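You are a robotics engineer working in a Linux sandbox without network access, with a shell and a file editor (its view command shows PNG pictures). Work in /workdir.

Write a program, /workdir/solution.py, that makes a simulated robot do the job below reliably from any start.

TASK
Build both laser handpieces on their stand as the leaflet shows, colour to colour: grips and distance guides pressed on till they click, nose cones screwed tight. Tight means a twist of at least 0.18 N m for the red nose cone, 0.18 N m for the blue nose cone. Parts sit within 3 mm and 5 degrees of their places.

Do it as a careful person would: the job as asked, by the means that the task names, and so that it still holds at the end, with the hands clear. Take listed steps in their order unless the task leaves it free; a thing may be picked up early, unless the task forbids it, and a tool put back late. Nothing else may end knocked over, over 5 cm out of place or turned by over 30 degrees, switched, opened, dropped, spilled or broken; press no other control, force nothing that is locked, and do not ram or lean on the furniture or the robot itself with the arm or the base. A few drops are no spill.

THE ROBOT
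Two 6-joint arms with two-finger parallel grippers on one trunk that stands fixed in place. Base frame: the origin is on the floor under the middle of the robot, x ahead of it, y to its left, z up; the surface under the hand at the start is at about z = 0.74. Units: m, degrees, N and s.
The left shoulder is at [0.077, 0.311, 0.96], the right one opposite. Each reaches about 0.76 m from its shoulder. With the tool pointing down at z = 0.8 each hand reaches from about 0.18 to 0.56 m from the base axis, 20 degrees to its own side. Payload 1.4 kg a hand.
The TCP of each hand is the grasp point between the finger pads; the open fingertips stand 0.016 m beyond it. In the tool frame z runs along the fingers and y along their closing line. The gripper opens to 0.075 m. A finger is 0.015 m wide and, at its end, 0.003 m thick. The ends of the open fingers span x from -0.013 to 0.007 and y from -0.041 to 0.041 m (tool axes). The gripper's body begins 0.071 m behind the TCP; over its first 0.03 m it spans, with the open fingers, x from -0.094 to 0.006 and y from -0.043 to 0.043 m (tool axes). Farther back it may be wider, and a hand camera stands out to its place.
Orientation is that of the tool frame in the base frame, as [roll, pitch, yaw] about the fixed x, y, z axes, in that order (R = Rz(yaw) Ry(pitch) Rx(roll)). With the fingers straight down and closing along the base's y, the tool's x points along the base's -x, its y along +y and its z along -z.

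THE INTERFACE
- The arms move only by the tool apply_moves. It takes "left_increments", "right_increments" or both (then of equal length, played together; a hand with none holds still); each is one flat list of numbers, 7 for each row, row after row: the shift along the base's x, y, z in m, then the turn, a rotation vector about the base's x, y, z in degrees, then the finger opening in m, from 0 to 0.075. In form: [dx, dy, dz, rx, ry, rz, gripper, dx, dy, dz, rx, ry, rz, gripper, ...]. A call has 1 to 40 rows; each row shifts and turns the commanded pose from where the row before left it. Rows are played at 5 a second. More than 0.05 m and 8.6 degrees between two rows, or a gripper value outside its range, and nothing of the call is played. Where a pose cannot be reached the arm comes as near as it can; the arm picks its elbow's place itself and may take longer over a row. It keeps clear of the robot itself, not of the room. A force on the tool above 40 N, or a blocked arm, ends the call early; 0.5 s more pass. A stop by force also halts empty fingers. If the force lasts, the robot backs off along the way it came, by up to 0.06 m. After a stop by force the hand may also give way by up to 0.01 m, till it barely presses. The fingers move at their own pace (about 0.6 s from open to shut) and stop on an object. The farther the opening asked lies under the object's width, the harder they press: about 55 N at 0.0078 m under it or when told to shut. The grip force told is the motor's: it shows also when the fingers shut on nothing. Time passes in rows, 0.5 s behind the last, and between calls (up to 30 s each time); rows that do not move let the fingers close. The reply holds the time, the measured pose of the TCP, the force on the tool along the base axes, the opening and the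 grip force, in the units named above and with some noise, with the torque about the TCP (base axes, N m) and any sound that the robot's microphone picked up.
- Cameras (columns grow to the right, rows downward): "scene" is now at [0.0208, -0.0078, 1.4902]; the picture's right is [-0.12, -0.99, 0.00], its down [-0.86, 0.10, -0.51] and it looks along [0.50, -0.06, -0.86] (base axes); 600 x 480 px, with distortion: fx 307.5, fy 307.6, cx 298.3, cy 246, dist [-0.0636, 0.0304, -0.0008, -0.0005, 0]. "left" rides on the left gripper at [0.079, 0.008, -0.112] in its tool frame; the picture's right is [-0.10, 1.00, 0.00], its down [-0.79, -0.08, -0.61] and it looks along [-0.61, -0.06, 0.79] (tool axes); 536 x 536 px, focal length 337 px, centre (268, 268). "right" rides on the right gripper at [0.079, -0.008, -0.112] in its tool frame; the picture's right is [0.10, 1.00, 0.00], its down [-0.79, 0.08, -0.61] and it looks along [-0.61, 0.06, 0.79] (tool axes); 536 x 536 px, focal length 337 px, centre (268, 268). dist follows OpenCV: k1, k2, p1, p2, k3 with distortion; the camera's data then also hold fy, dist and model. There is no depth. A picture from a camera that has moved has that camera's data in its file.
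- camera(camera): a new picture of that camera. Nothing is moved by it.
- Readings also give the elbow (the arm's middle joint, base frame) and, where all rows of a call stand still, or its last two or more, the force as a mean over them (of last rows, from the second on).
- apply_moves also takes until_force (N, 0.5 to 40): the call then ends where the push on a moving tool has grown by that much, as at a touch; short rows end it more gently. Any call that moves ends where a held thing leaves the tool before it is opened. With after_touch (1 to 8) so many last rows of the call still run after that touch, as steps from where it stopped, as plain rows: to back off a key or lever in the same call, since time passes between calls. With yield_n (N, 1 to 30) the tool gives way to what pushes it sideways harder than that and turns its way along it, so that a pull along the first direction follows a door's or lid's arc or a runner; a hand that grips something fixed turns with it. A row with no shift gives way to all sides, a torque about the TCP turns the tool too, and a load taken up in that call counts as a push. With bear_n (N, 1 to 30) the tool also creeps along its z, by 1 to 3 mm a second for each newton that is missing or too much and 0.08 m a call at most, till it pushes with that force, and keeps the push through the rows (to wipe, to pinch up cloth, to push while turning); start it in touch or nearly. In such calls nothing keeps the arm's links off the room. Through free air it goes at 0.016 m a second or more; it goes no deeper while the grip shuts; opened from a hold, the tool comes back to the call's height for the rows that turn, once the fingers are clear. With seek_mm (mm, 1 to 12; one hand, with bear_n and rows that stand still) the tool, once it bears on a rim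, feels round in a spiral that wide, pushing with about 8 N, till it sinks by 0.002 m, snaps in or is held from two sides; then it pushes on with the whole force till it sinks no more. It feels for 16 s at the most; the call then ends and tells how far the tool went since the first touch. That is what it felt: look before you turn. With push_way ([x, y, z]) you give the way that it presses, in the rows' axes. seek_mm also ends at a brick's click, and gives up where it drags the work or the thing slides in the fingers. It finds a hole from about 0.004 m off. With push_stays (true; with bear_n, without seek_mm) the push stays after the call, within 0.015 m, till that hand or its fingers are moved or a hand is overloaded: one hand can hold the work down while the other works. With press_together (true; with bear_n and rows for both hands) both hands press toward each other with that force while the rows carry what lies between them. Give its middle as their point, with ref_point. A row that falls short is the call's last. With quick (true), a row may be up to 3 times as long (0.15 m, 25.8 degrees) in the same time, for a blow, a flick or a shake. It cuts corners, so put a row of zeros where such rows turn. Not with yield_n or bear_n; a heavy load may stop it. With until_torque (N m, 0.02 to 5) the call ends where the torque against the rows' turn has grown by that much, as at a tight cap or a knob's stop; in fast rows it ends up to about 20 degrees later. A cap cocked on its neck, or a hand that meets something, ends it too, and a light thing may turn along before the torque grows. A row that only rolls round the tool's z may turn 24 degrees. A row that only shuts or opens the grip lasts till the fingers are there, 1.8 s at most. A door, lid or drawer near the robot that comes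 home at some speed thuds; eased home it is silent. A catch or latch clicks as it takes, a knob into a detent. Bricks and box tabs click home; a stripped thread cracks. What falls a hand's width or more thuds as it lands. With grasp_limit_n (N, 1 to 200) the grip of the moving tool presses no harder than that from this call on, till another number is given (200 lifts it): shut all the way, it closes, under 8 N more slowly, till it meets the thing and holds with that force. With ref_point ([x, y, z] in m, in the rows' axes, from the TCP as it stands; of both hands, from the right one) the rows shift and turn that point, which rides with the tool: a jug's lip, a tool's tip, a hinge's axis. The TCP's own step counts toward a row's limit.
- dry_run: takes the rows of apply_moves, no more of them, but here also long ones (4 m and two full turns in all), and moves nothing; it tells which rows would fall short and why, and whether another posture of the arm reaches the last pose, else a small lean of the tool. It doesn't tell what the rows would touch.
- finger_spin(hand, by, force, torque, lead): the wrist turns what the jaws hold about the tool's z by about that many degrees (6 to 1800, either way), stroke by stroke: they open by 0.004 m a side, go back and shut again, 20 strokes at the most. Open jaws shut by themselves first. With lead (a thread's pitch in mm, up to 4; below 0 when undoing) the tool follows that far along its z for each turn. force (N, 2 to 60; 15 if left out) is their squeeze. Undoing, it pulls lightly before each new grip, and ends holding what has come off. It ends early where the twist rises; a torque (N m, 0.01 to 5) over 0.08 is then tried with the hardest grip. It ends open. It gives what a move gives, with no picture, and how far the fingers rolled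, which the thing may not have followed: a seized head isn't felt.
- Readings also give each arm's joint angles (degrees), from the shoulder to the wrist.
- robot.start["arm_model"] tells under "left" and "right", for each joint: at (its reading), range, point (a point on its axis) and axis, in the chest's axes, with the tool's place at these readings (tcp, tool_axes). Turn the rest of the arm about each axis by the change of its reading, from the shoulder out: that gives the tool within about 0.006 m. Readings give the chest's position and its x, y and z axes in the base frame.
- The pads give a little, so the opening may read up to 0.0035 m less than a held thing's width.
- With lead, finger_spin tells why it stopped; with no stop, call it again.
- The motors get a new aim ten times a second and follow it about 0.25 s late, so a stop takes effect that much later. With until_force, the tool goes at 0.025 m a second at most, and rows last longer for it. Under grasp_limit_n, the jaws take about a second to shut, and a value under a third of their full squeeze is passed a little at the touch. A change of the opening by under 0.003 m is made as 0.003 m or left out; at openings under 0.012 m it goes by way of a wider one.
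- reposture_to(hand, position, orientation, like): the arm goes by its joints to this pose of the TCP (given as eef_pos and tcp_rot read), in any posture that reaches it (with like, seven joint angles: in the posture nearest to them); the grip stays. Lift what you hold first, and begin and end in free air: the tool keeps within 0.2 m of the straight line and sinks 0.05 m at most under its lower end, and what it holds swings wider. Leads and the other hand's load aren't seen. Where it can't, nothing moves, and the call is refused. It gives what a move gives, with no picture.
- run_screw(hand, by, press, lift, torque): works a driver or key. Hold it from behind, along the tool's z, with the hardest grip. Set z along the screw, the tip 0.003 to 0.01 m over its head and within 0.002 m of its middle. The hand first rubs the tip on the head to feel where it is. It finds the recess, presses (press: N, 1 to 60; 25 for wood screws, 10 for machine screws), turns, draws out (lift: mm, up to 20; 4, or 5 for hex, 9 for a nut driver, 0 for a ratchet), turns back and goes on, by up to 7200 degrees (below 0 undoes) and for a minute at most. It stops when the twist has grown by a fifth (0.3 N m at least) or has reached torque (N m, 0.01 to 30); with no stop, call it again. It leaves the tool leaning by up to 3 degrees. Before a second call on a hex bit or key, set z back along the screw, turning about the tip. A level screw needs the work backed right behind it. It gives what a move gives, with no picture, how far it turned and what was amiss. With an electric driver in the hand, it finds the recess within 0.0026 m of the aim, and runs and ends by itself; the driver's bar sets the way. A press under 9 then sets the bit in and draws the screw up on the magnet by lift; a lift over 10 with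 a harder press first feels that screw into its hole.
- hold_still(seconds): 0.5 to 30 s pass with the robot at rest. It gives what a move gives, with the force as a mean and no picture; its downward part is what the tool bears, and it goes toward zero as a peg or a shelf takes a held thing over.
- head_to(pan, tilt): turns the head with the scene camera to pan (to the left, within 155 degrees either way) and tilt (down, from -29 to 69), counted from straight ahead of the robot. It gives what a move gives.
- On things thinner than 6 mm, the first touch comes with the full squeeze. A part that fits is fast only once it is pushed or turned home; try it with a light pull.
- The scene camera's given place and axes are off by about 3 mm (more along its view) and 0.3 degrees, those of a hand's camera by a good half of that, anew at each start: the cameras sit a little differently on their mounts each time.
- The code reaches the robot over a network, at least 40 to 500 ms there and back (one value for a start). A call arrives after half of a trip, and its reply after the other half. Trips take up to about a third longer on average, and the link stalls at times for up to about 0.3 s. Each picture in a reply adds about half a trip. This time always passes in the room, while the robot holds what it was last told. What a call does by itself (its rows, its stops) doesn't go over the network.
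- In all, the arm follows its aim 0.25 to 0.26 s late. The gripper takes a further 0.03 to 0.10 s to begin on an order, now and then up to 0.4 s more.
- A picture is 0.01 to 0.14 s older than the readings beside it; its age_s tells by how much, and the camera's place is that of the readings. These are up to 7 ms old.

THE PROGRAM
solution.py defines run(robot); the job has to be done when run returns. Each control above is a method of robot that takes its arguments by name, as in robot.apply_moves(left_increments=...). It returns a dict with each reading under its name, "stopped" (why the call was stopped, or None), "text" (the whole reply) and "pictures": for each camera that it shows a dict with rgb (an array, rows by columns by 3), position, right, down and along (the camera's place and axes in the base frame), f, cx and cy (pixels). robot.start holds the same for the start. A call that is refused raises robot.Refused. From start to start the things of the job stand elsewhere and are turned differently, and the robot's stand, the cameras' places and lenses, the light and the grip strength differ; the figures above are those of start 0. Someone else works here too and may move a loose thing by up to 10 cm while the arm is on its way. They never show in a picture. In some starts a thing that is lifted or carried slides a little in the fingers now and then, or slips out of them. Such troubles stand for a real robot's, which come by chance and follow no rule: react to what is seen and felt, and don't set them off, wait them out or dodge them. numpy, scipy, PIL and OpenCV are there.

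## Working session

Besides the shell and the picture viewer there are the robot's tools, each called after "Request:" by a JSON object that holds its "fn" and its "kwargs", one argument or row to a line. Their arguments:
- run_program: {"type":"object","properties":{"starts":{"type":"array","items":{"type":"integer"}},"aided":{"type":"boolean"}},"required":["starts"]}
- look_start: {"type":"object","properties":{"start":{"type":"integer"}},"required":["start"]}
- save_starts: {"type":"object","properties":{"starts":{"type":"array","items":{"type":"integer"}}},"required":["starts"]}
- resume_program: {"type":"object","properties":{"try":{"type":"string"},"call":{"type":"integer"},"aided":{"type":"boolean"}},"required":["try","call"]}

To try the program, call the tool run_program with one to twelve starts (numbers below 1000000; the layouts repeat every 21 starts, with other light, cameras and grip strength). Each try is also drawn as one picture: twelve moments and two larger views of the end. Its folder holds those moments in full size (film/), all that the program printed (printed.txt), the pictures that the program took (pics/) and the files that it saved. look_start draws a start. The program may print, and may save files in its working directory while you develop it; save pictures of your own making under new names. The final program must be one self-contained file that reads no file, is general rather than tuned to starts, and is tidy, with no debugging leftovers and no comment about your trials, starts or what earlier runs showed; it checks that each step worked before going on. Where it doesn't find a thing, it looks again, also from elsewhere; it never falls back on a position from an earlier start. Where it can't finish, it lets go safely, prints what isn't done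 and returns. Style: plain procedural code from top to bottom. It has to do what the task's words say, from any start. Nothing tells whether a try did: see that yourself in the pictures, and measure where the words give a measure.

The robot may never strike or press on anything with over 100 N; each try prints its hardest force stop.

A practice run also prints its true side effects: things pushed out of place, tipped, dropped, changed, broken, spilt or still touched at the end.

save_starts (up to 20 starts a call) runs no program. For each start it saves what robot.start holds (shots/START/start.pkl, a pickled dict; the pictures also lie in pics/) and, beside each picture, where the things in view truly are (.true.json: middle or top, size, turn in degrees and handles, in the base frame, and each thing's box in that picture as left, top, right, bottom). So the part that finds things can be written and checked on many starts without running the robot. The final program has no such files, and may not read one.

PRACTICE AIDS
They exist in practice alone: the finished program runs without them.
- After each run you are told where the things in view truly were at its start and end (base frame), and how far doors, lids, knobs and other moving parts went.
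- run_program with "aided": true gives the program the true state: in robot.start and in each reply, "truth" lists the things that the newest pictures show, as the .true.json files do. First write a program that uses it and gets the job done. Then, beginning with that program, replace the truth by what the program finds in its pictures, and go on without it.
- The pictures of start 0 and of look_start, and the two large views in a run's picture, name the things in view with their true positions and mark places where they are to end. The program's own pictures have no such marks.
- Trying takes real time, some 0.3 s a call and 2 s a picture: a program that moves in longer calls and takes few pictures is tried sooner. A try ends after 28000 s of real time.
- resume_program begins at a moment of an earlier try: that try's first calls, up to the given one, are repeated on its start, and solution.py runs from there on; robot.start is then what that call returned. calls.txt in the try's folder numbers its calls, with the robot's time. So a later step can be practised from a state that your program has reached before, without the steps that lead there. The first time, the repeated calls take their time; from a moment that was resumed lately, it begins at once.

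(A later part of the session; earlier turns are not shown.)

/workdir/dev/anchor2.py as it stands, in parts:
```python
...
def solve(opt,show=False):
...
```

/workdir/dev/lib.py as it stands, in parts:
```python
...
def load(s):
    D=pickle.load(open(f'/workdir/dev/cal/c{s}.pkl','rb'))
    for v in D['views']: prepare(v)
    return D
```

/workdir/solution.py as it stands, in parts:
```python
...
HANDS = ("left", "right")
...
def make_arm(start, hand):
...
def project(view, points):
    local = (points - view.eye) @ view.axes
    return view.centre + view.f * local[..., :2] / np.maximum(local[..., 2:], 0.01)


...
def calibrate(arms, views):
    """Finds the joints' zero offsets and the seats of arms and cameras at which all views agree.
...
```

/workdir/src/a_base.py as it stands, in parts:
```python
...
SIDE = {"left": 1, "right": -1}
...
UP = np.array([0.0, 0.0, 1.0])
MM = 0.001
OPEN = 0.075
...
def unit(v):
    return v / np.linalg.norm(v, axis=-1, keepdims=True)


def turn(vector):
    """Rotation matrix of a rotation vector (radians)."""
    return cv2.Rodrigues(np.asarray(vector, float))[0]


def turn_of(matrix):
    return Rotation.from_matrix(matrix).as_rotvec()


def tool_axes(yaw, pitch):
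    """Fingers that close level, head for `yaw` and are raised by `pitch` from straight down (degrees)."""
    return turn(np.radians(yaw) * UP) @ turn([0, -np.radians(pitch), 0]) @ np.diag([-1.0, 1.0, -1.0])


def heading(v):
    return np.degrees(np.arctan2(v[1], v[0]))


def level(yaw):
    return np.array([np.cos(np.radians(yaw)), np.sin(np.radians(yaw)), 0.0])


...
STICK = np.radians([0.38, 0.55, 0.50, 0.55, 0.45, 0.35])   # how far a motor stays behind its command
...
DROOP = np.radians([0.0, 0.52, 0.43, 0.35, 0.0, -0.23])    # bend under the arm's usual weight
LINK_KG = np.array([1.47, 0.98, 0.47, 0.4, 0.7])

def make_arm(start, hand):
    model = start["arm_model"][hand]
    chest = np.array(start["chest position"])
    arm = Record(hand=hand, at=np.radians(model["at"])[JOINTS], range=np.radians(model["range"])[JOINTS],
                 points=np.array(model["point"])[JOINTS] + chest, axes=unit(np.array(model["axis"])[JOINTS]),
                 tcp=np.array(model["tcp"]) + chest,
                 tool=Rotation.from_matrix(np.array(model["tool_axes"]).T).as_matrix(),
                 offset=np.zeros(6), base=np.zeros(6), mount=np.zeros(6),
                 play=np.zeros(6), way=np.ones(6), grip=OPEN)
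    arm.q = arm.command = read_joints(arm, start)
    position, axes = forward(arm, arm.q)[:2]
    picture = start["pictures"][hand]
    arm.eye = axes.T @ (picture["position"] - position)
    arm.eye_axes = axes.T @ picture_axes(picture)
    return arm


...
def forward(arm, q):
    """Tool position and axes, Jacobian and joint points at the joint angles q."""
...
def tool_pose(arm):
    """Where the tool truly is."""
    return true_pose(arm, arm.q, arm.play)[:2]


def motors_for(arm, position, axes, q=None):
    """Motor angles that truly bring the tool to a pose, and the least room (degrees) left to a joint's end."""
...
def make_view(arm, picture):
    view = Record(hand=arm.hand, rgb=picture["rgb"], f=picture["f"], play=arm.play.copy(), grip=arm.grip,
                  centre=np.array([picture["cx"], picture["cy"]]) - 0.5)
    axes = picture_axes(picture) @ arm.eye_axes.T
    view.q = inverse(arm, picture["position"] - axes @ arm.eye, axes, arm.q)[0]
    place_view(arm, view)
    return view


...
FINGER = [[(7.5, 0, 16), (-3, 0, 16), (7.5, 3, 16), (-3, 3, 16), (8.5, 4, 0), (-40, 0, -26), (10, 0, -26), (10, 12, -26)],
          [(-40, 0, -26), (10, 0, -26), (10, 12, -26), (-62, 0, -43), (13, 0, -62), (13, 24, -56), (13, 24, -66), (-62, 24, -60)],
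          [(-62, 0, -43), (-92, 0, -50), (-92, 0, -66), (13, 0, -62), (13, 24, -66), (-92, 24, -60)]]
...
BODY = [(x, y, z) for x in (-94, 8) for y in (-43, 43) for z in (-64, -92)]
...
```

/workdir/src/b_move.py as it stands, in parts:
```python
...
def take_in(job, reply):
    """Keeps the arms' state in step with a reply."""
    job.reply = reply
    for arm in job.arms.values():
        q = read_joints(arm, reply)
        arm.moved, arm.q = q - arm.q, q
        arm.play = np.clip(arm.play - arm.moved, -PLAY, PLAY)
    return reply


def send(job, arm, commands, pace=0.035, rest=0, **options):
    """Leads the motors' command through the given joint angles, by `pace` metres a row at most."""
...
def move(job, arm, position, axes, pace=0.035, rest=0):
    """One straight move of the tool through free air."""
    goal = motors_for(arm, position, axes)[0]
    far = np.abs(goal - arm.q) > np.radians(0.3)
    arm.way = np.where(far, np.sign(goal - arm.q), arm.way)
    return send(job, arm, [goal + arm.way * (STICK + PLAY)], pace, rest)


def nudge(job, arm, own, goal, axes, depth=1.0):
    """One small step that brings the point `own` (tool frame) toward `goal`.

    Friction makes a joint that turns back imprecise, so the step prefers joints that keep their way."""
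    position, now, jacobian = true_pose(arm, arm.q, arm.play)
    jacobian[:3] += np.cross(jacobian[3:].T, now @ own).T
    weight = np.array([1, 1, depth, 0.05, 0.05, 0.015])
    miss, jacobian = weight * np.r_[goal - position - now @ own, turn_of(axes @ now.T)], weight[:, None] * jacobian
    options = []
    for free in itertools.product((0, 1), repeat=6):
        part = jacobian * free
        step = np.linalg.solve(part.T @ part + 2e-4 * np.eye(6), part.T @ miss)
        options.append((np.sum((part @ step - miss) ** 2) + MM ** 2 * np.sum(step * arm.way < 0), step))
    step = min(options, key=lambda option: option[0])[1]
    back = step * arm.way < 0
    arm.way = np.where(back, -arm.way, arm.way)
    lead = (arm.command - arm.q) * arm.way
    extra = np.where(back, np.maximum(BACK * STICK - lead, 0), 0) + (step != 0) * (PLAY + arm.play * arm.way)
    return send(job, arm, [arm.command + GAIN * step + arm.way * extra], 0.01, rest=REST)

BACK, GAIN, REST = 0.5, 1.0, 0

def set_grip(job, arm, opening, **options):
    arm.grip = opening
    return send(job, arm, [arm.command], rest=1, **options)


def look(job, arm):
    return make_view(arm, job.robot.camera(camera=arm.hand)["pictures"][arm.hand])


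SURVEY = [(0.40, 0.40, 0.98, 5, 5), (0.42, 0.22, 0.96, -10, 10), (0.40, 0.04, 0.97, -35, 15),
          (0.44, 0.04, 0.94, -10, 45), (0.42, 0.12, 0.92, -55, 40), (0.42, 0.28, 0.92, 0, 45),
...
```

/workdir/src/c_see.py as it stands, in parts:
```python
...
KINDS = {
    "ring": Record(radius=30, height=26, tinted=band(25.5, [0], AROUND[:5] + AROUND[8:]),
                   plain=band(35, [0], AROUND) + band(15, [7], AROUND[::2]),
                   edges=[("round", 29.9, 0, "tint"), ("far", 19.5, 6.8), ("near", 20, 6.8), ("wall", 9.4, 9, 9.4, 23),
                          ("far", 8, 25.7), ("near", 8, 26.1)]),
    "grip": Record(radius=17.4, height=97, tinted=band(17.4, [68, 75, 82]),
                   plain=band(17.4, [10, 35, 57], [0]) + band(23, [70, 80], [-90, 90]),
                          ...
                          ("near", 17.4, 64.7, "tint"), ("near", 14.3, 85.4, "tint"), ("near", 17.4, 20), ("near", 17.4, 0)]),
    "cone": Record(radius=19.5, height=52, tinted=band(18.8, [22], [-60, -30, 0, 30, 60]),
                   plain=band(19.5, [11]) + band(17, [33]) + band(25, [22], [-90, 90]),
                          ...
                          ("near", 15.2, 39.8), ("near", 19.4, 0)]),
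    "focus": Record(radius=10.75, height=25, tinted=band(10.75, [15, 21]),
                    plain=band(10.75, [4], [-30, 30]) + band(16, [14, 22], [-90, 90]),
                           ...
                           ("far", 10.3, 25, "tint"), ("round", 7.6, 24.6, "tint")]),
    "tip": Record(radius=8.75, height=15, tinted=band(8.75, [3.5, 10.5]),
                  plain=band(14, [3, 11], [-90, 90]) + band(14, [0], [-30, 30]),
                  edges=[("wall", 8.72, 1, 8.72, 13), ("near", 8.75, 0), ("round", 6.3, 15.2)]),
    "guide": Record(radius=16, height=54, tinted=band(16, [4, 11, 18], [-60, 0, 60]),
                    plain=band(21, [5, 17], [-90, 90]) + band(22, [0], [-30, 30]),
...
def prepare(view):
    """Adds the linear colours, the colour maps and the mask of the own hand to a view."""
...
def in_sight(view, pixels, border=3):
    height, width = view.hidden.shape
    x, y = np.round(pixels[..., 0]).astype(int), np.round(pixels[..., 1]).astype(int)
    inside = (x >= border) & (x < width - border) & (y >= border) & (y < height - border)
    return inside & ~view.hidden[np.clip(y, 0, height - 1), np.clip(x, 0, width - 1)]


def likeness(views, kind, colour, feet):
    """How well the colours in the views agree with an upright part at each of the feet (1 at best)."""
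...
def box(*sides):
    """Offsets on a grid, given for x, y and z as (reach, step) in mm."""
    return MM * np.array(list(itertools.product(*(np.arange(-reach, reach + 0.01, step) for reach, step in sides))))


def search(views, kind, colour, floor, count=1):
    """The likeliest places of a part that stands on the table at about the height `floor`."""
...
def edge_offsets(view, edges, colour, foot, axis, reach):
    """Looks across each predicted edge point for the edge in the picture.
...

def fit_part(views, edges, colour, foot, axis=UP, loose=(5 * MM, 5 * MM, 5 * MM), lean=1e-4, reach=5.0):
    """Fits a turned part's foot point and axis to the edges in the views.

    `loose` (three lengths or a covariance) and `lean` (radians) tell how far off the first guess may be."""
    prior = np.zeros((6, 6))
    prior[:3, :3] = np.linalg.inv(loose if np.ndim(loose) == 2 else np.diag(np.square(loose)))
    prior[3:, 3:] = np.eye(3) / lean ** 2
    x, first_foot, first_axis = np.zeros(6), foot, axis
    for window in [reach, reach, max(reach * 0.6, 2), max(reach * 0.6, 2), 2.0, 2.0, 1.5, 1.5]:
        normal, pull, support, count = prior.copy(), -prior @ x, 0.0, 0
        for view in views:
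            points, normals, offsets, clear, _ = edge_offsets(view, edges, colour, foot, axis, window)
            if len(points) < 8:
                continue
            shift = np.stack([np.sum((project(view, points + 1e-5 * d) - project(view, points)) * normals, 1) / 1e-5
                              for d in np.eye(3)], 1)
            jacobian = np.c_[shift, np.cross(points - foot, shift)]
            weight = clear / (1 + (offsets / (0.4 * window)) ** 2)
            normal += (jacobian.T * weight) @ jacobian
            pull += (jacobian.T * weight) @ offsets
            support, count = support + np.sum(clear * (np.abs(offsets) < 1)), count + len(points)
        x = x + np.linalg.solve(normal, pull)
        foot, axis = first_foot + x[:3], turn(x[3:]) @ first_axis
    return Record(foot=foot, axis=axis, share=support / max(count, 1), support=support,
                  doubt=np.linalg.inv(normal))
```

```bash
cd /workdir && cat > /tmp/a.py <<'E'
exec(open('/workdir/dev/lib.py').read())
L=sum([pickle.load(open(f,'rb')) for f in sorted(glob.glob(f'runs/{sys.argv[1]}_*/log.pkl'))],[])
n=max(l['i'] for l in L)+1
for par in sorted({l['par'] for l in L}):
    E=np.array([l['e'] for l in L if l['par']==par]).reshape(-1,n,3)*1000;R=np.degrees([l['r'] for l in L if l['par']==par]).reshape(-1,n,3)
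    print(par,'rad',np.sqrt((E[...,0]**2).mean(0)).round(1),'lat',np.sqrt((E[...,1]**2).mean(0)).round(1),'z %.1f tilt %.2f'%(np.sqrt((E[:,5:,2]**2).mean()),np.sqrt((R[:,5:,:2]**2).sum(2).mean())))
for l in L[:n]+L[3*n:4*n]: print(l['e']*1000,np.degrees(l['dc']),np.degrees(l['dq']),np.degrees(l['sl']))
E
python3 /tmp/a.py 011
```

```text
(0.0, 1, 0) rad [1.2 0.9 0.8 0.4 0.6 1.3 1.4 1.  1.  0.7 0.8 1.1 1.  0.9] lat [0.5 0.5 0.8 0.7 0.5 0.7 0.4 0.4 0.8 0.5 0.5 0.3 0.5 0.4] z 1.6 tilt 0.57
(0.2, 0.8, 1) rad [0.8 0.3 0.8 0.5 0.4 0.7 0.4 0.5 0.5 0.6 0.6 0.8 1.9 0.8] lat [1.3 1.  0.6 0.3 0.5 0.5 0.2 0.5 0.4 0.3 0.3 0.2 0.3 0.3] z 1.4 tilt 0.47
(0.5, 0.7, 0) rad [1.8 0.7 0.6 0.7 0.9 0.7 1.1 0.9 0.6 0.5 0.5 0.7 1.  1.1] lat [1.7 0.7 0.9 0.6 0.4 0.3 0.2 0.2 0.2 0.3 0.4 0.3 0.3 0.3] z 1.6 tilt 0.47
(0.5, 1, 0) rad [1.8 0.8 1.5 1.1 0.9 0.9 0.7 1.1 1.  0.8 1.3 0.7 2.1 1.1] lat [0.5 0.3 0.5 0.2 0.2 0.3 0.3 0.3 0.5 0.6 0.5 0.3 0.3 0.1] z 1.4 tilt 0.64
(0.5, 1, 1) rad [1.3 1.  0.9 0.5 1.2 0.4 0.3 0.7 0.2 0.4 0.5 1.1 0.3 0.7] lat [0.9 0.7 0.5 0.5 0.6 0.4 0.4 0.4 0.3 0.3 0.2 0.2 0.4 0.3] z 1.2 tilt 0.73
(1.0, 0.8, 0) rad [1.9 0.7 1.8 1.4 0.7 0.9 0.5 0.5 0.5 0.5 0.4 1.  1.3 1.4] lat [1.  0.8 0.6 0.3 0.2 0.3 0.3 0.4 0.4 0.3 0.3 0.6 0.4 0.2] z 1.6 tilt 0.68
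[ 0.72 -0.48 -0.53] [ 0.    0.54  0.22 -0.93  0.73  0.54] [ 0.04  0.19  0.68 -1.29  0.66  0.41] [ 0.04  0.82 -0.12 -0.25  0.38  0.33]
[0.52 0.29 0.68] [ 0.    0.67  0.17 -0.63  0.21  0.33] [ 0.    0.83  0.01 -0.31  0.27  0.1 ] [ 0.03  0.66  0.04 -0.56  0.33  0.56]
[-1.49  0.68 -1.43] [ 0.    0.16  0.46 -0.84  0.    0.4 ] [ 0.03  0.28  0.04 -0.64  0.35  0.63] [ 0.    0.55  0.46 -0.76 -0.02  0.34]
[-0.16  0.05 -1.23] [ 0.07  0.    0.8  -0.78  0.    0.21] [ 0.07 -0.05  0.6  -0.51  0.04  0.34] [ 0.01  0.6   0.66 -1.03 -0.06  0.21]
[-0.2   0.05  0.71] [ 0.01  0.18  0.31 -0.47  0.    0.  ] [ 0.    0.32  0.29 -0.54 -0.02 -0.04] [ 0.01  0.45  0.68 -0.97 -0.03  0.25]
[ 0.55 -0.26  0.53] [ 0.01  0.    0.09 -0.09  0.    0.  ] [ 0.04 -0.02  0.19 -0.09  0.    0.1 ] [-0.01  0.48  0.58 -0.98 -0.04  0.15]
[ 0.47 -0.26  0.14] [ 0.    0.    0.21 -0.43  0.08  0.  ] [-0.05 -0.02  0.26 -0.39 -0.02 -0.02] [ 0.03  0.5   0.53 -1.02  0.06  0.17]
[-0.08 -0.27 -0.86] [ 0.    0.15  0.05 -0.24  0.1   0.  ] [-0.    0.03  0.03 -0.19  0.   -0.  ] [ 0.03  0.62  0.54 -1.07  0.16  0.17]
[-0.84 -0.27 -0.62] [ 0.    0.11  0.04 -0.09  0.1   0.  ] [ 0.02  0.06  0.09 -0.34  0.    0.01] [ 0.02  0.67  0.5  -0.82  0.25  0.16]
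[0.14 0.21 1.36] [0.   0.   0.14 0.   0.09 0.  ] [ 0.07  0.04  0.42 -0.38  0.3   0.12] [-0.06  0.63  0.22 -0.44  0.04  0.04]
[0.1  0.13 1.36] [ 0.03  0.    0.   -0.05  0.    0.05] [ 0.01  0.01 -0.01 -0.   -0.    0.  ] [-0.04  0.62  0.23 -0.48  0.04  0.09]
[ 0.39  0.14 -0.7 ] [ 0.01  0.27  0.   -0.12  0.    0.06] [-0.02  0.12  0.01  0.01 -0.   -0.01] [-0.01  0.77  0.22 -0.62  0.04  0.15]
[-0.38 -0.09 -0.33] [ 0.03  0.51  0.21 -0.6   0.    0.07] [ 0.05  0.5   0.21 -0.68 -0.    0.03] [-0.03  0.79  0.21 -0.53  0.05  0.2 ]
[-0.32 -0.07 -0.14] [ 0.    0.33  0.36 -0.57  0.01  0.  ] [-0.01  0.34  0.35 -0.64  0.   -0.  ] [-0.02  0.77  0.22 -0.46  0.05  0.2 ]
[-0.25 -1.13 -1.2 ] [ 0.    0.    1.05 -1.27  0.34  0.23] [-0.02  0.03  1.28 -1.59  0.07  0.09] [ 0.23  0.17  1.2  -1.18  0.61  0.44]
[ 0.15  0.3  -2.12] [ 0.    0.29  0.44 -0.69  0.28  0.16] [ 0.03  0.02  0.86 -1.14  0.51  0.12] [ 0.2   0.44  0.78 -0.73  0.37  0.47]
[ 0.64 -0.46 -1.44] [ 0.    0.42  0.21 -0.49  0.    0.26] [ 0.09  0.31  0.41 -0.58  0.05  0.28] [ 0.11  0.55  0.58 -0.64  0.32  0.45]
[-0.42 -0.42 -1.38] [ 0.    0.32  0.13 -0.42  0.11  0.12] [-0.09  0.36  0.06 -0.49 -0.04  0.01] [ 0.2   0.51  0.64 -0.57  0.48  0.57]
[0.4  0.64 0.27] [ 0.    0.13  0.19 -0.25  0.15  0.12] [ 0.1   0.12  0.42 -0.44  0.44  0.08] [ 0.09  0.52  0.41 -0.38  0.19  0.61]
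[ 0.55  0.19 -0.26] [ 0.03  0.08  0.04 -0.17  0.    0.26] [ 0.01  0.04  0.05 -0.06 -0.01  0.51] [ 0.12  0.56  0.4  -0.49  0.2   0.36]
[ 0.56  0.19 -1.25] [ 0.02  0.12  0.08 -0.27  0.    0.  ] [-0.    0.   -0.    0.   -0.03 -0.09] [ 0.14  0.68  0.49 -0.77  0.23  0.45]
[-0.22 -0.01 -0.5 ] [ 0.02  0.2   0.14 -0.38  0.    0.  ] [ 0.03  0.25  0.16 -0.54  0.    0.07] [ 0.13  0.63  0.46 -0.61  0.23  0.38]
[-0.49  0.   -0.14] [ 0.    0.    0.09 -0.09  0.    0.  ] [-0.02  0.08 -0.02 -0.07 -0.01 -0.06] [ 0.15  0.55  0.57 -0.63  0.24  0.44]
[ 0.65 -0.02  1.3 ] [0.03 0.   0.05 0.   0.   0.  ] [ 0.02 -0.    0.27 -0.11  0.02  0.05] [ 0.15  0.55  0.35 -0.52  0.22  0.39]
[ 0.76 -0.08  1.42] [ 0.    0.    0.   -0.13  0.    0.  ] [ 0.01  0.01 -0.    0.03  0.01  0.  ] [ 0.15  0.54  0.35 -0.68  0.22  0.39]
[ 0.8  -0.13 -0.98] [ 0.    0.16  0.11 -0.36  0.03  0.  ] [ 0.    0.08  0.   -0.02 -0.02  0.04] [ 0.14  0.62  0.45 -1.02  0.27  0.35]
[-0.78 -0.11 -1.96] [ 0.    0.33  0.27 -0.68  0.06  0.  ] [ 0.    0.43 -0.01 -0.57  0.04  0.01] [ 0.14  0.52  0.73 -1.14  0.29  0.34]
[-1.   -0.34 -2.6 ] [ 0.    0.26  0.47 -0.69  0.03  0.  ] [ 0.04  0.21  0.38 -0.71  0.06  0.07] [ 0.1   0.56  0.83 -1.11  0.26  0.27]
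```

```bash
cd /workdir && python3 - <<'E'
s=open('src/b_move.py').read()
s=s.replace("np.maximum(BACK * STICK - lead, 0)","np.maximum(0.4 * STICK - lead, 0)").replace("GAIN * step + arm.way * extra], 0.01, rest=REST)\n\nBACK, GAIN, REST = 0.5, 1.0, 0\n","0.85 * step + arm.way * extra], 0.01, rest=1)\n\n")
s=s[:s.index("SURVEY = [")].rstrip()+"\n"
s=s.replace('''def set_grip(''','''def off_goal(arm, own, goal):
    position, axes = tool_pose(arm)
    return position + axes @ own - goal


def settle(job, arm, own, goal, axes, within, depth=1.0, tries=8):
    """Nudges till the point `own` stands at the goal. Tells whether it does."""
    for _ in range(tries):
        if np.linalg.norm(off_goal(arm, own, goal) * [1, 1, depth]) < within:
            return True
        nudge(job, arm, own, goal, axes, depth)
    return np.linalg.norm(off_goal(arm, own, goal) * [1, 1, depth]) < 2 * within


def lead_for(arm, q, own, force):
    """How far the command has to lead the soft joints so that the point `own` pushes with a force."""
    _, axes, jacobian, _ = forward(arm, q)
    return (jacobian[:3].T + np.cross(jacobian[3:].T, axes @ own)) @ force / STIFFNESS


def set_grip(''')
s=s.replace("    return make_view(arm, job.robot.camera(camera=arm.hand)[\"pictures\"][arm.hand])","    return prepare(make_view(arm, job.robot.camera(camera=arm.hand)[\"pictures\"][arm.hand]))")
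s=s.replace("        arm.play = np.clip(","        arm.width = reply[arm.hand + \"_grip_width\"]\n        arm.play = np.clip(")
open('src/b_move.py','w').write(s)
s=open('src/a_base.py').read()
s=s.replace("LINK_KG = ","STIFFNESS = np.array([80.0, 80.0, 80.0, 20.0, 20.0, 20.0])  # N m per radian between command and motor\nLINK_KG = ")
s=s.replace("way=np.ones(6), grip=OPEN)","way=np.ones(6), grip=OPEN, width=OPEN, held=None)").replace("grip=arm.grip,\n","grip=arm.width,\n")
open('src/a_base.py','w').write(s)
E
cat > src/d_plan.py <<'E'


# ---------------------------------------------------------------- keeping clear

def lattice(corners, step):
    """Points on the lines between all pairs of the corners, about `step` mm apart."""
    points = np.concatenate([np.linspace(a, b, 40) for a, b in itertools.combinations(np.array(corners, float), 2)])
    return MM * points[np.unique(np.round(points / step), axis=0, return_index=True)[1]]


FINGER_POINTS = np.concatenate([MM * np.array(FINGER[0])] + [lattice(piece, step) for piece, step in zip(FINGER, (9, 16, 24))])
HAND_POINTS = np.concatenate([
    lattice(BODY, 24),
    lattice([(x, y, z) for x, z in ((55, -107), (67, -96), (81, -100), (91, -115), (80, -127)) for y in (-22, 22)], 14),
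    lattice([(-14, 0, -110), (60, 0, -110)], 12),
    lattice([(-44 + 34 * np.cos(a), 34 * np.sin(a), z) for a in np.arange(0, 6, 1.047) for z in (-92, -230)], 30)])
PAD = np.array([2.0, 0.0, 11.0]) * MM                      # the point between the fingertips that a part's axis passes


def clearance(job, arm, position, axes, opening, skip=(), load=None):
    """How far the hand and its load keep from the parts and the table."""
    finger = FINGER_POINTS + [0, opening / 2, 0]
    points = position + np.concatenate([finger, finger * [1, -1, 1], HAND_POINTS]) @ axes.T
    margin = np.zeros(len(points))
    least = points[2 * len(finger):, 2].min() - job.floor - 0.004
    if load is not None:
        points = np.r_[points, [position + axes @ load.own + h * UP for h in (0.0, 0.02, 0.04)]]
        margin = np.r_[margin, [load.kind.radius * MM] * 3]
    for part in job.parts:
        if part.foot is not None and part is not arm.held:
            first = 2 * len(finger) if any(part is other for other in skip) else 0
            last = -3 if first and load is not None else None
            away = points[first:last] - part.foot
            side = np.hypot(away[:, 0], away[:, 1]) - margin[first:last] - part.kind.girth * MM
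            least = min(least, np.maximum(side, away[:, 2] - part.kind.height * MM).min())
    return least


def grasps(job, arm, point, opening, pitch, skip):
    """Rates the headings from which the hand can hold a point with this pitch. Returns (cost, yaw), the best first."""
    straight, rated = heading(point - arm.points[0]), []
    for swing in (0, 12, -12, 25, -25, 40, -40, 55, -55):
        axes = tool_axes(straight + swing, pitch)
        position = point - axes @ PAD
        room = min(motors_for(arm, position + lift, axes, arm.home)[1] for lift in (0.012 * level(straight), 0.035 * UP))
        if room > 3:
            gap = clearance(job, arm, position, axes, opening, skip)
            rated.append((abs(swing) / 25 + max(0, 12 - room) / 3 + (max(0, 0.022 - gap) / 0.006) ** 2, straight + swing))
    return sorted(rated) or [(np.inf, straight)]


def route(job, arm, position, axes, skip=()):
    """The way points of a clear way to a pose: up, across and down. None where there is no such way."""
    start, start_axes = tool_pose(arm)
    swing, options = turn_of(axes @ start_axes.T), []
    base = arm.points[0] * [1, 1, 0]
    for top, back in itertools.product((0.0, 0.03, 0.06, 0.1, 0.15), (0.0, 0.06, 0.12)):
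        height = max(start[2], position[2]) + top
        ends = [np.r_[p[:2], height] - back * unit((p - base) * [1, 1, 0]) for p in (start, position)]
        for corners in ([start, *ends, position], [start, ends[0], position, position], [start, start, ends[1], position]):
            length = np.linalg.norm(np.diff(corners, axis=0), axis=1).sum()
            options.append((length, corners))
    best = (-np.inf, None)
    for length, corners in sorted(options, key=lambda option: option[0]):
        poses = [(a + share * (b - a), turn(swing * np.clip(leg - 1 + share, 0, 1)) @ start_axes)
                 for leg, (a, b) in enumerate(zip(corners, corners[1:]))
                 for share in np.linspace(0, 1, int(np.linalg.norm(b - a) / 0.02 + (leg == 1) * 5 * np.linalg.norm(swing)) + 2)[1:]]
        gap, q, way = np.inf, arm.q, []
        for p, r in poses:
            near = min(np.linalg.norm(p - start), np.linalg.norm(p - position))
            gap = min(gap, clearance(job, arm, p, r, arm.width, skip if near < 0.002 else (), arm.held) + max(0, 0.02 - 0.5 * near))
            if gap < best[0]:
                break
            q, room = motors_for(arm, p, r, q)
            gap = gap if room > 0.5 else -np.inf
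            way.append(q)
        if gap > best[0]:
            best = (gap, way)
        if gap > 0.025:
            break
    return best[1] if best[0] > 0.006 else None


def travel(job, arm, position, axes, skip=()):
    """Takes the hand to a pose by a clear way. Tells whether it got there."""
    way = route(job, arm, position, axes, skip)
    if way is None:
        return False
    commands = []
    for before, q in zip([arm.q] + way, way):
        arm.way = np.where(np.abs(q - before) > np.radians(0.1), np.sign(q - before), arm.way)
        commands.append(q + arm.way * STICK)
    return send(job, arm, commands, rest=2)
E
cat > src/e_work.py <<'E'


# ---------------------------------------------------------------- finding the parts

SURVEY = [(0.40, 0.40, 0.98, 5, 5), (0.42, 0.22, 0.96, -10, 10), (0.40, 0.04, 0.97, -35, 15),
          (0.44, 0.04, 0.94, -10, 45), (0.42, 0.12, 0.92, -55, 40), (0.42, 0.28, 0.92, 0, 45),
          (0.42, 0.40, 0.93, -40, 30)]


def survey(job, arm):
    views, side = [], SIDE[arm.hand]
    for x, y, z, yaw, pitch in SURVEY:
        move(job, arm, np.array([x, side * y, z]), tool_axes(side * yaw, pitch), rest=2)
        views.append(look(job, arm))
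    move(job, arm, np.array([0.33, side * 0.42, 0.98]), tool_axes(0, 30))
    return views


def find_parts(job, views):
    for name, kind in KINDS.items():
        for colour in ("gold",) if name == "tip" else ("red", "blue"):
            found = []
            for _, foot in search(views, kind, colour, job.floor + 0.015 * (name == "ring"), 3):
                if all(np.linalg.norm((foot - part.foot)[:2]) > 0.02 for part in job.parts):
                    found.append(fit_part(views, kind.edges, colour, foot))
            for fit in sorted(found, key=lambda fit: -fit.share)[:2 if name == "tip" else 1]:
                job.parts.append(Record(name=name, kind=kind, colour=colour, foot=fit.foot, axis=UP, share=fit.share))


def part_of(job, name, colour):
    return next(part for part in job.parts if part.name == name and part.colour == colour)
E
python3 - <<'E'
s=open('/workdir/src/c_see.py').read()
for k,g in (('radius=30,',20),('radius=17.4,',17.5),('radius=19.5,',19.5),('radius=10.75,',11),('radius=8.75,',9),('radius=16,',16)):
    s=s.replace("Record("+k,"Record(%s girth=%s,"%(k,g))
open('/workdir/src/c_see.py','w').write(s)
s=open('/workdir/src/a_base.py').read()
s=s.replace("    position, axes = forward(arm, arm.q)[:2]\n    picture","    arm.home = np.radians([0, 40, 100, 30, 90, 0])\n    position, axes = forward(arm, arm.q)[:2]\n    picture")
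open('/workdir/src/a_base.py','w').write(s)
E
cat > /tmp/a.py <<'E'
exec(open('/workdir/dev/lib.py').read())
print(len(FINGER_POINTS),len(HAND_POINTS))
for s in (16,5):
    D=load(s);job=Record(arms=D['arms'],parts=[],floor=0.744)
    for a in job.arms.values(): a.home=np.radians([0,40,100,30,90,0]);a.held=None;a.width=0.06
    t=time.time();find_parts(job,D['views']);print(time.time()-t,[(p.name,p.colour,round(p.share,2)) for p in job.parts])
    a=job.arms['left'];g=part_of(job,'grip','red');r=part_of(job,'ring','blue')
    for pitch in range(15,60,5):
        t=time.time();print(pitch,np.array(grasps(job,a,g.foot+0.055*UP,0.06,pitch,[g])[0]),np.array(grasps(job,a,r.foot+0.062*UP,0.06,pitch,[r])[0]),round(time.time()-t,2))
    t=time.time();w=route(job,a,g.foot+0.12*UP,tool_axes(0,45));print(len(w),time.time()-t,np.degrees(w[-1]))
E
python3 /tmp/a.py
```

```text
103 143
7.860023736953735 [('ring', 'red', np.float32(0.83)), ('ring', 'blue', np.float32(0.79)), ('grip', 'red', np.float32(0.9)), ('grip', 'blue', np.float32(0.89)), ('cone', 'red', np.float32(0.83)), ('cone', 'blue', np.float32(0.84)), ('focus', 'red', np.float32(0.85)), ('focus', 'blue', np.float32(0.81)), ('tip', 'gold', np.float32(0.94)), ('tip', 'gold', np.float32(0.91)), ('guide', 'red', np.float32(0.92)), ('guide', 'blue', np.float32(0.92))]
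15 [   inf -24.69] [   inf -41.13] 0.45
20 [   inf -24.69] [   inf -41.13] 0.29
25 [  0.57 -12.69] [   inf -41.13] 0.18
30 [  0.48 -12.69] [   inf -41.13] 0.15
35 [  0.66 -12.69] [   inf -41.13] 0.15
40 [  0.49 -12.69] [   inf -41.13] 0.14
45 [  0.48 -12.69] [   inf -41.13] 0.15
50 [  0.48 -12.69] [  0.   -41.13] 0.14
55 [  0.48 -12.69] [  0.   -41.13] 0.1
24 0.04963183403015137 [ 28.87  42.57  81.73  14.73 109.62  23.64]
7.601269006729126 [('ring', 'red', np.float32(0.78)), ('ring', 'blue', np.float32(0.77)), ('grip', 'red', np.float32(0.82)), ('grip', 'blue', np.float32(0.82)), ('cone', 'red', np.float32(0.73)), ('cone', 'blue', np.float32(0.67)), ('focus', 'red', np.float32(0.75)), ('focus', 'blue', np.float32(0.83)), ('tip', 'gold', np.float32(0.94)), ('tip', 'gold', np.float32(0.92)), ('guide', 'red', np.float32(0.84)), ('guide', 'blue', np.float32(0.92))]
15 [0.   4.96] [  0.   -15.81] 0.05
20 [0.   4.96] [  0.   -15.81] 0.05
25 [0.   4.96] [  0.   -15.81] 0.07
30 [0.   4.96] [  0.   -15.81] 0.05
35 [0.   4.96] [  0.   -15.81] 0.05
40 [0.   4.96] [  0.   -15.81] 0.08
45 [0.   4.96] [  0.   -15.81] 0.04
50 [0.   4.96] [  0.   -15.81] 0.06
55 [0.   4.96] [  0.   -15.81] 0.05
21 0.03958487510681152 [ -5.97  31.63 100.68   1.24  85.66  -5.89]
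```

```bash
cd /workdir && python3 - <<'E'
s=open('src/c_see.py').read()
a=s.index("def fit_part(")
s=s[:a]+'''def leeway(across, up, lean=0.0):
    """The ways (shift and turn) in which an upright part may be off a first guess: mm and degrees."""
    return np.diag(np.r_[MM * across, MM * across, MM * up, np.radians([lean, lean, 0])])


def fit_part(views, edges, colour, foot, axis=UP, ways=leeway(5, 5), reach=5.0):
    """Fits a turned part's foot point and axis to the edges in the views. Each of the `ways` is one standard deviation."""
    x, first_foot, first_axis = np.zeros(len(ways)), foot, axis
    for window in [reach, reach, max(reach * 0.6, 2), max(reach * 0.6, 2), 2.0, 2.0, 1.5, 1.5]:
        normal, pull, support, count = np.eye(len(ways)), -x, 0.0, 0
        for view in views:
            if not in_sight(view, project(view, foot + np.outer([0, 0.02, 0.06], axis)), -30).any():
                continue
            points, normals, offsets, clear, _ = edge_offsets(view, edges, colour, foot, axis, window)
            if len(points) < 8:
                continue
            shift = np.stack([np.sum((project(view, points + 1e-5 * d) - project(view, points)) * normals, 1) / 1e-5
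                              for d in np.eye(3)], 1)
            jacobian = np.c_[shift, np.cross(points - foot, shift)] @ ways.T
            weight = clear / (1 + (offsets / (0.4 * window)) ** 2)
            normal += (jacobian.T * weight) @ jacobian
            pull += (jacobian.T * weight) @ offsets
            support, count = support + np.sum(clear * (np.abs(offsets) < 1)), count + len(points)
        x = x + np.linalg.solve(normal, pull)
        foot, axis = first_foot + x @ ways[:, :3], turn(x @ ways[:, 3:]) @ first_axis
    return Record(foot=foot, axis=axis, share=support / max(count, 1), support=support,
                  doubt=ways.T @ np.linalg.inv(normal) @ ways)
'''
s=s.replace("""            if not in_sight(view, project(view, foot + np.outer([0, 0.02, 0.06], axis)), -30).any():
                continue
""","""            if np.abs(project(view, foot + np.outer([0, 0.03, 0.08], axis)) - view.centre).max(1).min() > 300:
                continue
""")
open('src/c_see.py','w').write(s)
E
cat > dev/exp.py <<'E'
import pickle,time,base64,zlib,copy
np.set_printoptions(precision=2,suppress=True,linewidth=220)
class Spy:
    def __init__(s,robot,n=0): s.r=robot;s.n=n;s.start=robot.start;s.Refused=robot.Refused;s.T={}
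    def __getattr__(s,k):
        f=getattr(s.r,k)
        def g(**o):
            r=f(**o);s.n+=1
            for t in r.get('truth',[]): s.T[t['name']]=t
            ex=[x for x in r['text'].split('\n') if not x.startswith(('left_','right_','time','chest','head','left joints','right joints','truth'))] if k!='camera' else []
            if ex: print('   #%d'%s.n,' | '.join(ex)[:300])
            return r
        return g
PICS=[]
_look=look
def look(job,arm):
    v=_look(job,arm);w=copy.copy(v);w.soft=w.tint=w.hidden=None;w.call=job.robot.n;w.tag=getattr(job,'tag','');w.held=copy.copy(arm.held);w.parts=[(p.name,p.colour,p.foot) for p in job.parts];PICS.append(w);return v
def save(job,name):
    r=job.robot;job.robot=None;rep=job.reply;job.reply={k:v for k,v in rep.items() if k not in('pictures','truth')}
    pickle.dump((r.n,job),open(f'ck_{name}.pkl','wb'));job.robot=r;print('checkpoint',name,r.n)
def dump(job): pickle.dump(dict(pics=PICS,arms=job.arms),open('log.pkl','wb'))
def begin(robot):
    if CK:
        n,job=pickle.loads(zlib.decompress(base64.b64decode(CK)));job.robot=Spy(robot,n)
        for p in job.parts: p.kind=KINDS[p.name]
        return job
    job=Record(robot=Spy(robot),arms={h:make_arm(robot.start,h) for h in HANDS},parts=[],floor=0.744)
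    views=[v for h in HANDS for v in survey(job,job.arms[h])]
    calibrate(job.arms,views);[prepare(v) for v in views];find_parts(job,views)
    print([(p.name,p.colour,round(float(p.share),2)) for p in job.parts]);save(job,'found')
    return job
def state(job,a,own=None,goal=None,tag=''):
    p,r=tool_pose(a);rep=job.reply;h=a.hand;F=tool_axes(heading(p-a.points[0]),0)@np.diag([-1,1,-1])
    e='' if own is None else F.T@(p+r@own-goal)*1000
    tilt='' if a.held is None else np.degrees(F.T@(r@a.held.own_axis))[:2].round(1)
    print(tag,'e',e,'tilt',tilt,'F',(F.T@rep[h+'_contact_force']).round(1),'T',F.T@rep[h+'_ft_torque'],'w %.1f'%(a.width*1000),rep[h+'_finger_force'])
E
cat > dev/build.py <<'E'
import sys,glob,base64,zlib
ck=base64.b64encode(zlib.compress(open(sys.argv[2],'rb').read())).decode() if len(sys.argv)>2 else ''
s=''.join(open(f).read() for f in sorted(glob.glob('/workdir/src/[a-y]_*.py')))+f'\nCK={ck!r}\n'+open('/workdir/dev/exp.py').read()+open(sys.argv[1]).read()
open('/workdir/solution.py','w').write(s);compile(s,'s','exec')
E
cat >> src/e_work.py <<'E'


# ---------------------------------------------------------------- picking

HOLD = {"grip": 55, "cone": 11, "focus": 21, "tip": 14.5, "guide": 11}


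def spot(job, view, part, reach=12):
    """Finds a standing part in one view near where it was. Tells whether it is there."""
    feet = part.foot + box((reach, 2), (reach, 2), (0, 1))
    scores = likeness([view], part.kind, part.colour, feet)
    fits = [fit_part([view], part.kind.edges, part.colour, foot, ways=leeway(3, 0.5), reach=6)
            for foot in (part.foot, feet[scores >= scores.max() - 0.03].mean(0))]
    fit = max(fits, key=lambda fit: fit.support)
    print('spot', part.name, part.colour, (fit.foot - part.foot) * 1000, '%.2f %.2f' % (fit.share, scores.max()), np.sqrt(np.diag(fit.doubt))[:3] * 1000)
    if fit.share > 0.5:
        part.foot = fit.foot
    return fit.share > 0.5


def see_held(job, arm, view):
    """Measures how the held part lies in the fingers."""
    part, axes = arm.held, view.tool_axes
    foot, arm_ = view.tool + axes @ part.own, axes @ (part.own - PAD)
    turns = axes.T * np.radians([[0.3], [3], [0.3]])
    ways = np.r_[np.c_[axes.T * [[3 * MM], [0.3 * MM], [3 * MM]], np.zeros((3, 3))], np.c_[np.cross(turns, arm_), turns]]
    fit = fit_part([view], part.kind.edges, part.colour, foot, axes @ part.own_axis, ways, reach=6)
    own, own_axis = axes.T @ (fit.foot - view.tool), axes.T @ fit.axis
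    print('held', (own - part.own) * 1000, np.degrees(np.cross(part.own_axis, own_axis)), '%.2f' % fit.share, np.sqrt(np.diag(fit.doubt))[:3] * 1000)
    if fit.share > 0.4:
        part.own, part.own_axis = own, own_axis
    return fit.share > 0.4


def pick(job, arm, part, yaw, pitch, squeeze=200):
    axes, height = tool_axes(yaw, pitch), HOLD[part.name] * MM
    set_grip(job, arm, min(OPEN, 2 * part.kind.girth * MM + 0.026))
    above = max(0.035, part.kind.height * MM - height + 0.015)
    if not travel(job, arm, part.foot + (height + above) * UP - axes @ PAD, axes):
        return False
    if not spot(job, look(job, arm), part):
        return False
    move(job, arm, part.foot + (height + 0.012) * UP - axes @ PAD, axes, pace=0.012, rest=1)
    spot(job, look(job, arm), part)
    for lift in (0.007, 0.003):
        nudge(job, arm, PAD, part.foot + (height + lift) * UP, axes)
    settle(job, arm, PAD, part.foot + height * UP, axes, MM)
    position, now = tool_pose(arm)
    part.own, part.own_axis = now.T @ (part.foot - position), now.T @ UP
    print('grasp', off_goal(arm, PAD, part.foot + height * UP) * 1000)
    set_grip(job, arm, 0.0, grasp_limit_n=squeeze)
    part.own[1], part.own_axis[1], arm.held = 0.0, 0.0, part
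    move(job, arm, position + 0.03 * UP, axes, pace=0.012, rest=2)
    return see_held(job, arm, look(job, arm))


def upright(arm, yaw, pitch):
    """Tool axes near the given ones at which the held part stands upright."""
    axes = tool_axes(yaw, pitch)
    return turn(np.cross(axes @ arm.held.own_axis, UP)) @ axes
E
cat > /tmp/body.py <<'E'
def choose(job,a,part,seat,support):
    best=[]
    for pitch in range(20,58,5):
        h=HOLD[part.name]*MM*UP;w=2*part.kind.girth*MM+0.026
        c1,y1=grasps(job,a,part.foot+h,w,pitch,[part])[0];c2,y2=grasps(job,a,seat+h,w-0.01,pitch,support)[0]
        best.append((c1+c2+pitch/15,pitch,y1,y2))
    print('choose',np.array(min(best)));return min(best)[1:]
def hover(job,a,part,base,rim,yaw,pitch):
    R=upright(a,yaw,pitch)
    print('travel',travel(job,a,base.foot+(rim+0.02)*UP-R@part.own,R))
    for z in (12,7):
        nudge(job,a,part.own,base.foot+(rim+z*MM)*UP,R,0.4)
    v=look(job,a);see_held(job,a,v);spot(job,v,base,4);R=upright(a,yaw,pitch)
    for z in (4,2):
        nudge(job,a,part.own,base.foot+(rim+z*MM)*UP,R,0.4)
    settle(job,a,part.own,base.foot+(rim+1*MM)*UP,R,0.5*MM,0.3);state(job,a,part.own,base.foot+rim*UP,'hover')
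    return R
def push(job,a,own,goal,R,F):
    z=off_goal(a,own,goal)[2]
    q=motors_for(a,goal+z*UP-R@own,R)[0]
    send(job,a,[q+lead_for(a,q,own,-F*UP)],0.012,rest=2);state(job,a,own,goal,'push%d'%F)
def run(robot):
    job=begin(robot);a=job.arms['left']
    try:
        g=part_of(job,'grip','red');ring=part_of(job,'ring','red')
        pitch,y1,y2=choose(job,a,g,ring.foot+0.007*UP,[ring])
        print('pick',pick(job,a,g,y1,pitch));state(job,a)
        R=hover(job,a,g,ring,0.026,y2,pitch);save(job,'hover')
        for z in (-2,-5,-8,-11,-14,-17):
            nudge(job,a,g.own,ring.foot+(26+z)*MM*UP,R);state(job,a,g.own,ring.foot,'in%d'%z)
            if off_goal(a,g.own,ring.foot)[2]>(26+z+4)*MM: break
        look(job,a)
        for F in (4,8,12,16,20,24,28): push(job,a,g.own,ring.foot,R,F)
        see_held(job,a,look(job,a))
        for F in (14,4,0): push(job,a,g.own,ring.foot,R,F)
        set_grip(job,a,0.06);state(job,a);p,r=tool_pose(a);move(job,a,p+0.06*UP,r,0.012,2)
        g.foot=ring.foot+0.007*UP;a.held=None;spot(job,look(job,a),g);print(job.robot.T[g.colour+' handpiece grip'])
        save(job,'grip1')
    finally: dump(job)
E
python3 dev/build.py /tmp/body.py
```

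```text
(no output)
```

Request:
{"fn": "run_program", "kwargs": {
  "starts": [6],
  "aided": true
}}

```text
start 6: the program ran to its end; ended at 115 s after 78 calls; force stops 0; side effects: none; picture: runs/012_start6/film.png
truly, at the start (base frame, m): handpiece stand middle [0.493, -0.038, 0.762], turned -91.0 degrees; red focus lens middle [0.43, -0.245, 0.757], turned -90.0 degrees; tip lens middle [0.475, -0.265, 0.752], turned -90.0 degrees; blue focus lens middle [0.43, -0.335, 0.757], turned -90.0 degrees; tip lens middle [0.475, -0.315, 0.752], turned -90.0 degrees; red handpiece grip middle [0.518, 0.181, 0.792], turned -89.0 degrees; red nose cone middle [0.437, 0.27, 0.77], turned -89.0 degrees; red distance guide middle [0.52, -0.348, 0.771], turned -90.0 degrees; blue handpiece grip middle [0.517, 0.271, 0.792], turned -89.0 degrees; blue nose cone middle [0.438, 0.18, 0.77], turned -89.0 degrees; blue distance guide middle [0.52, -0.232, 0.771], turned -90.0 degrees; optics tray middle [0.475, -0.29, 0.747], turned -90.0 degrees; grip tray middle [0.478, 0.225, 0.747], turned -89.0 degrees; handpiece leaflet middle [0.704, -0.019, 0.873], turned -85.0 degrees
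truly, at the end (base frame, m): handpiece stand middle [0.493, -0.038, 0.762], turned -91.0 degrees; red focus lens middle [0.43, -0.245, 0.757], turned -90.0 degrees; tip lens middle [0.475, -0.265, 0.752], turned -90.0 degrees; blue focus lens middle [0.43, -0.335, 0.757], turned -90.0 degrees; tip lens middle [0.475, -0.315, 0.752], turned -90.0 degrees; red handpiece grip middle [0.5, 0.019, 0.816], turned -121.0 degrees; red distance guide middle [0.52, -0.348, 0.771], turned -90.0 degrees; blue nose cone middle [0.438, 0.18, 0.77], turned -89.0 degrees; blue distance guide middle [0.52, -0.232, 0.771], turned -90.0 degrees; handpiece leaflet middle [0.704, -0.019, 0.873], turned -85.0 degrees; grip tray middle [0.478, 0.225, 0.747], turned -89.0 degrees; optics tray middle [0.475, -0.29, 0.747], turned -90.0 degrees
', 0.86), ('grip', 'blue', 0.79), ('cone', 'red', 0.71), ('cone', 'blue', 0.79), ('focus', 'red', 0.75), ('focus', 'blue', 0.76), ('tip', 'gold', 0.87), ('tip', 'gold', 0.84), ('guide', 'red', 0.82), ('guide', 'blue', 0.88)]
checkpoint found 30
choose [  1.81  20.    -2.43 -32.23]
spot grip red [ 0.73 -0.26 -0.38] 0.88 0.77 [0.22 0.06 0.33]
spot grip red [ 0.14  0.08 -0.3 ] 0.74 0.77 [0.22 0.05 0.23]
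grasp [ 0.37 -0.41 -0.23]
held [-1.01 -0.36 -1.18] [ 0.13 -0.75 -0.05] 0.88 [0.28 0.1  0.54]
pick True
 e  tilt [0.7 0. ] F [-0.2  0.4 -1.5] T [-0.    0.01  0.02] w 33.8 50.1
travel True
held [-0.17 -0.16  0.57] [ 0.12  0.16 -0.04] 0.88 [0.23 0.21 0.53]
spot ring red [ 0.44 -1.29  0.47] 0.49 0.77 [0.2  0.16 0.4 ]
hover e [ 0.48 -0.54 -2.64] tilt [-0.8 -0.3] F [-1.  -0.3 -0.5] T [ 0.   -0.08  0.04] w 33.8 49.8
checkpoint hover 60
in-2 e [ 0.5  -0.52 23.67] tilt [-0.8 -0.3] F [ 1.1 -1.1 -1.1] T [ 0.   -0.04  0.03] w 33.8 50.3
in-5 e [ 0.37 -0.28 23.58] tilt [-0.8 -0.4] F [5.1 0.2 0.1] T [-0.03 -0.02  0.02] w 33.8 50.1
in-8 e [ 0.87 -0.31 22.1 ] tilt [-1.  -0.4] F [ 4.4  0.3 -0.6] T [-0.01  0.01 -0.01] w 33.8 50.0
push4 e [ 0.69 -0.27 13.21] tilt [ 0.2 -0.3] F [-3.8  0.3 -1.4] T [ 0.03 -0.09 -0.05] w 33.8 49.8
push8 e [-0.21 -0.17  7.54] tilt [ 0.5 -0.2] F [-4.9 -0.9  5.6] T [-0.02 -0.07 -0.02] w 33.8 49.5
push12 e [-0.09  0.17  6.9 ] tilt [ 0.  -0.3] F [-0.6 -0.6 11.5] T [ 0.01  0.03 -0.05] w 33.8 50.2
   #68 heard: snap
push16 e [-0.46  0.17  5.46] tilt [ 0.1 -0.3] F [-1.7  0.7 15.1] T [-0.09  0.1  -0.03] w 34.2 49.7
push20 e [-0.94  0.53  4.88] tilt [ 0.1 -0.4] F [-2.8 -0.5 18.9] T [-0.1   0.09 -0.03] w 34.2 50.2
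push24 e [-3.37  0.53  2.6 ] tilt [ 0.4 -0.4] F [ 0.1 -1.  24.9] T [-0.08  0.14 -0.08] w 34.2 49.9
push28 e [-5.52  0.72 -2.72] tilt [ 0.8 -0.4] F [-4.3 -0.6 27.4] T [-0.13 -0.01 -0.04] w 33.8 50.2
held [ 0.28 -0.02 -1.05] [ 0.03 -0.22 -0.01] 0.77 [0.24 0.21 0.57]
push14 e [-0.3   0.28  6.01] tilt [-0.7 -0.3] F [-4.7  0.2 16.2] T [-0.04 -0.   -0.04] w 33.8 49.9
push4 e [ 0.65 -0.66  8.  ] tilt [-0.4 -0.1] F [-5.3 -0.   2.5] T [-0.03 -0.3   0.  ] w 33.8 50.3
push0 e [ 1.13 -0.88  8.69] tilt [-0.5 -0. ] F [-5.2  0.2 -1.2] T [ 0.   -0.28  0.05] w 33.8 49.9
 e  tilt [-0.5 -0. ] F [ 1.5 -0.6  0.1] T [ 0.03  0.02 -0.01] w 60.0 0.1
spot grip red [ 1.36 -1.23  0.25] 0.87 0.77 [0.18 0.14 0.33]
{'name': 'red handpiece grip', 'centre': [0.5, 0.019, 0.816], 'size': [0.035, 0.035, 0.097], 'yaw': -121.0, 'tilt': 0, 'foot_top_z': [0.767, 0.864]}
checkpoint grip1 78
```

```bash
cd /workdir && d=$(ls -d runs/* | tail -1); echo $d; cat $d/printed.txt | cut -c1-250 | head -5
```

```text
runs/012_start6
[('ring', 'red', 0.81), ('ring', 'blue', 0.75), ('grip', 'red', 0.86), ('grip', 'blue', 0.79), ('cone', 'red', 0.71), ('cone', 'blue', 0.79), ('focus', 'red', 0.75), ('focus', 'blue', 0.76), ('tip', 'gold', 0.87), ('tip', 'gold', 0.84), ('guide', 're
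checkpoint found 30
choose [  1.81  20.    -2.43 -32.23]
spot grip red [ 0.73 -0.26 -0.38] 0.88 0.77 [0.22 0.06 0.33]
spot grip red [ 0.14  0.08 -0.3 ] 0.74 0.77 [0.22 0.05 0.23]
```

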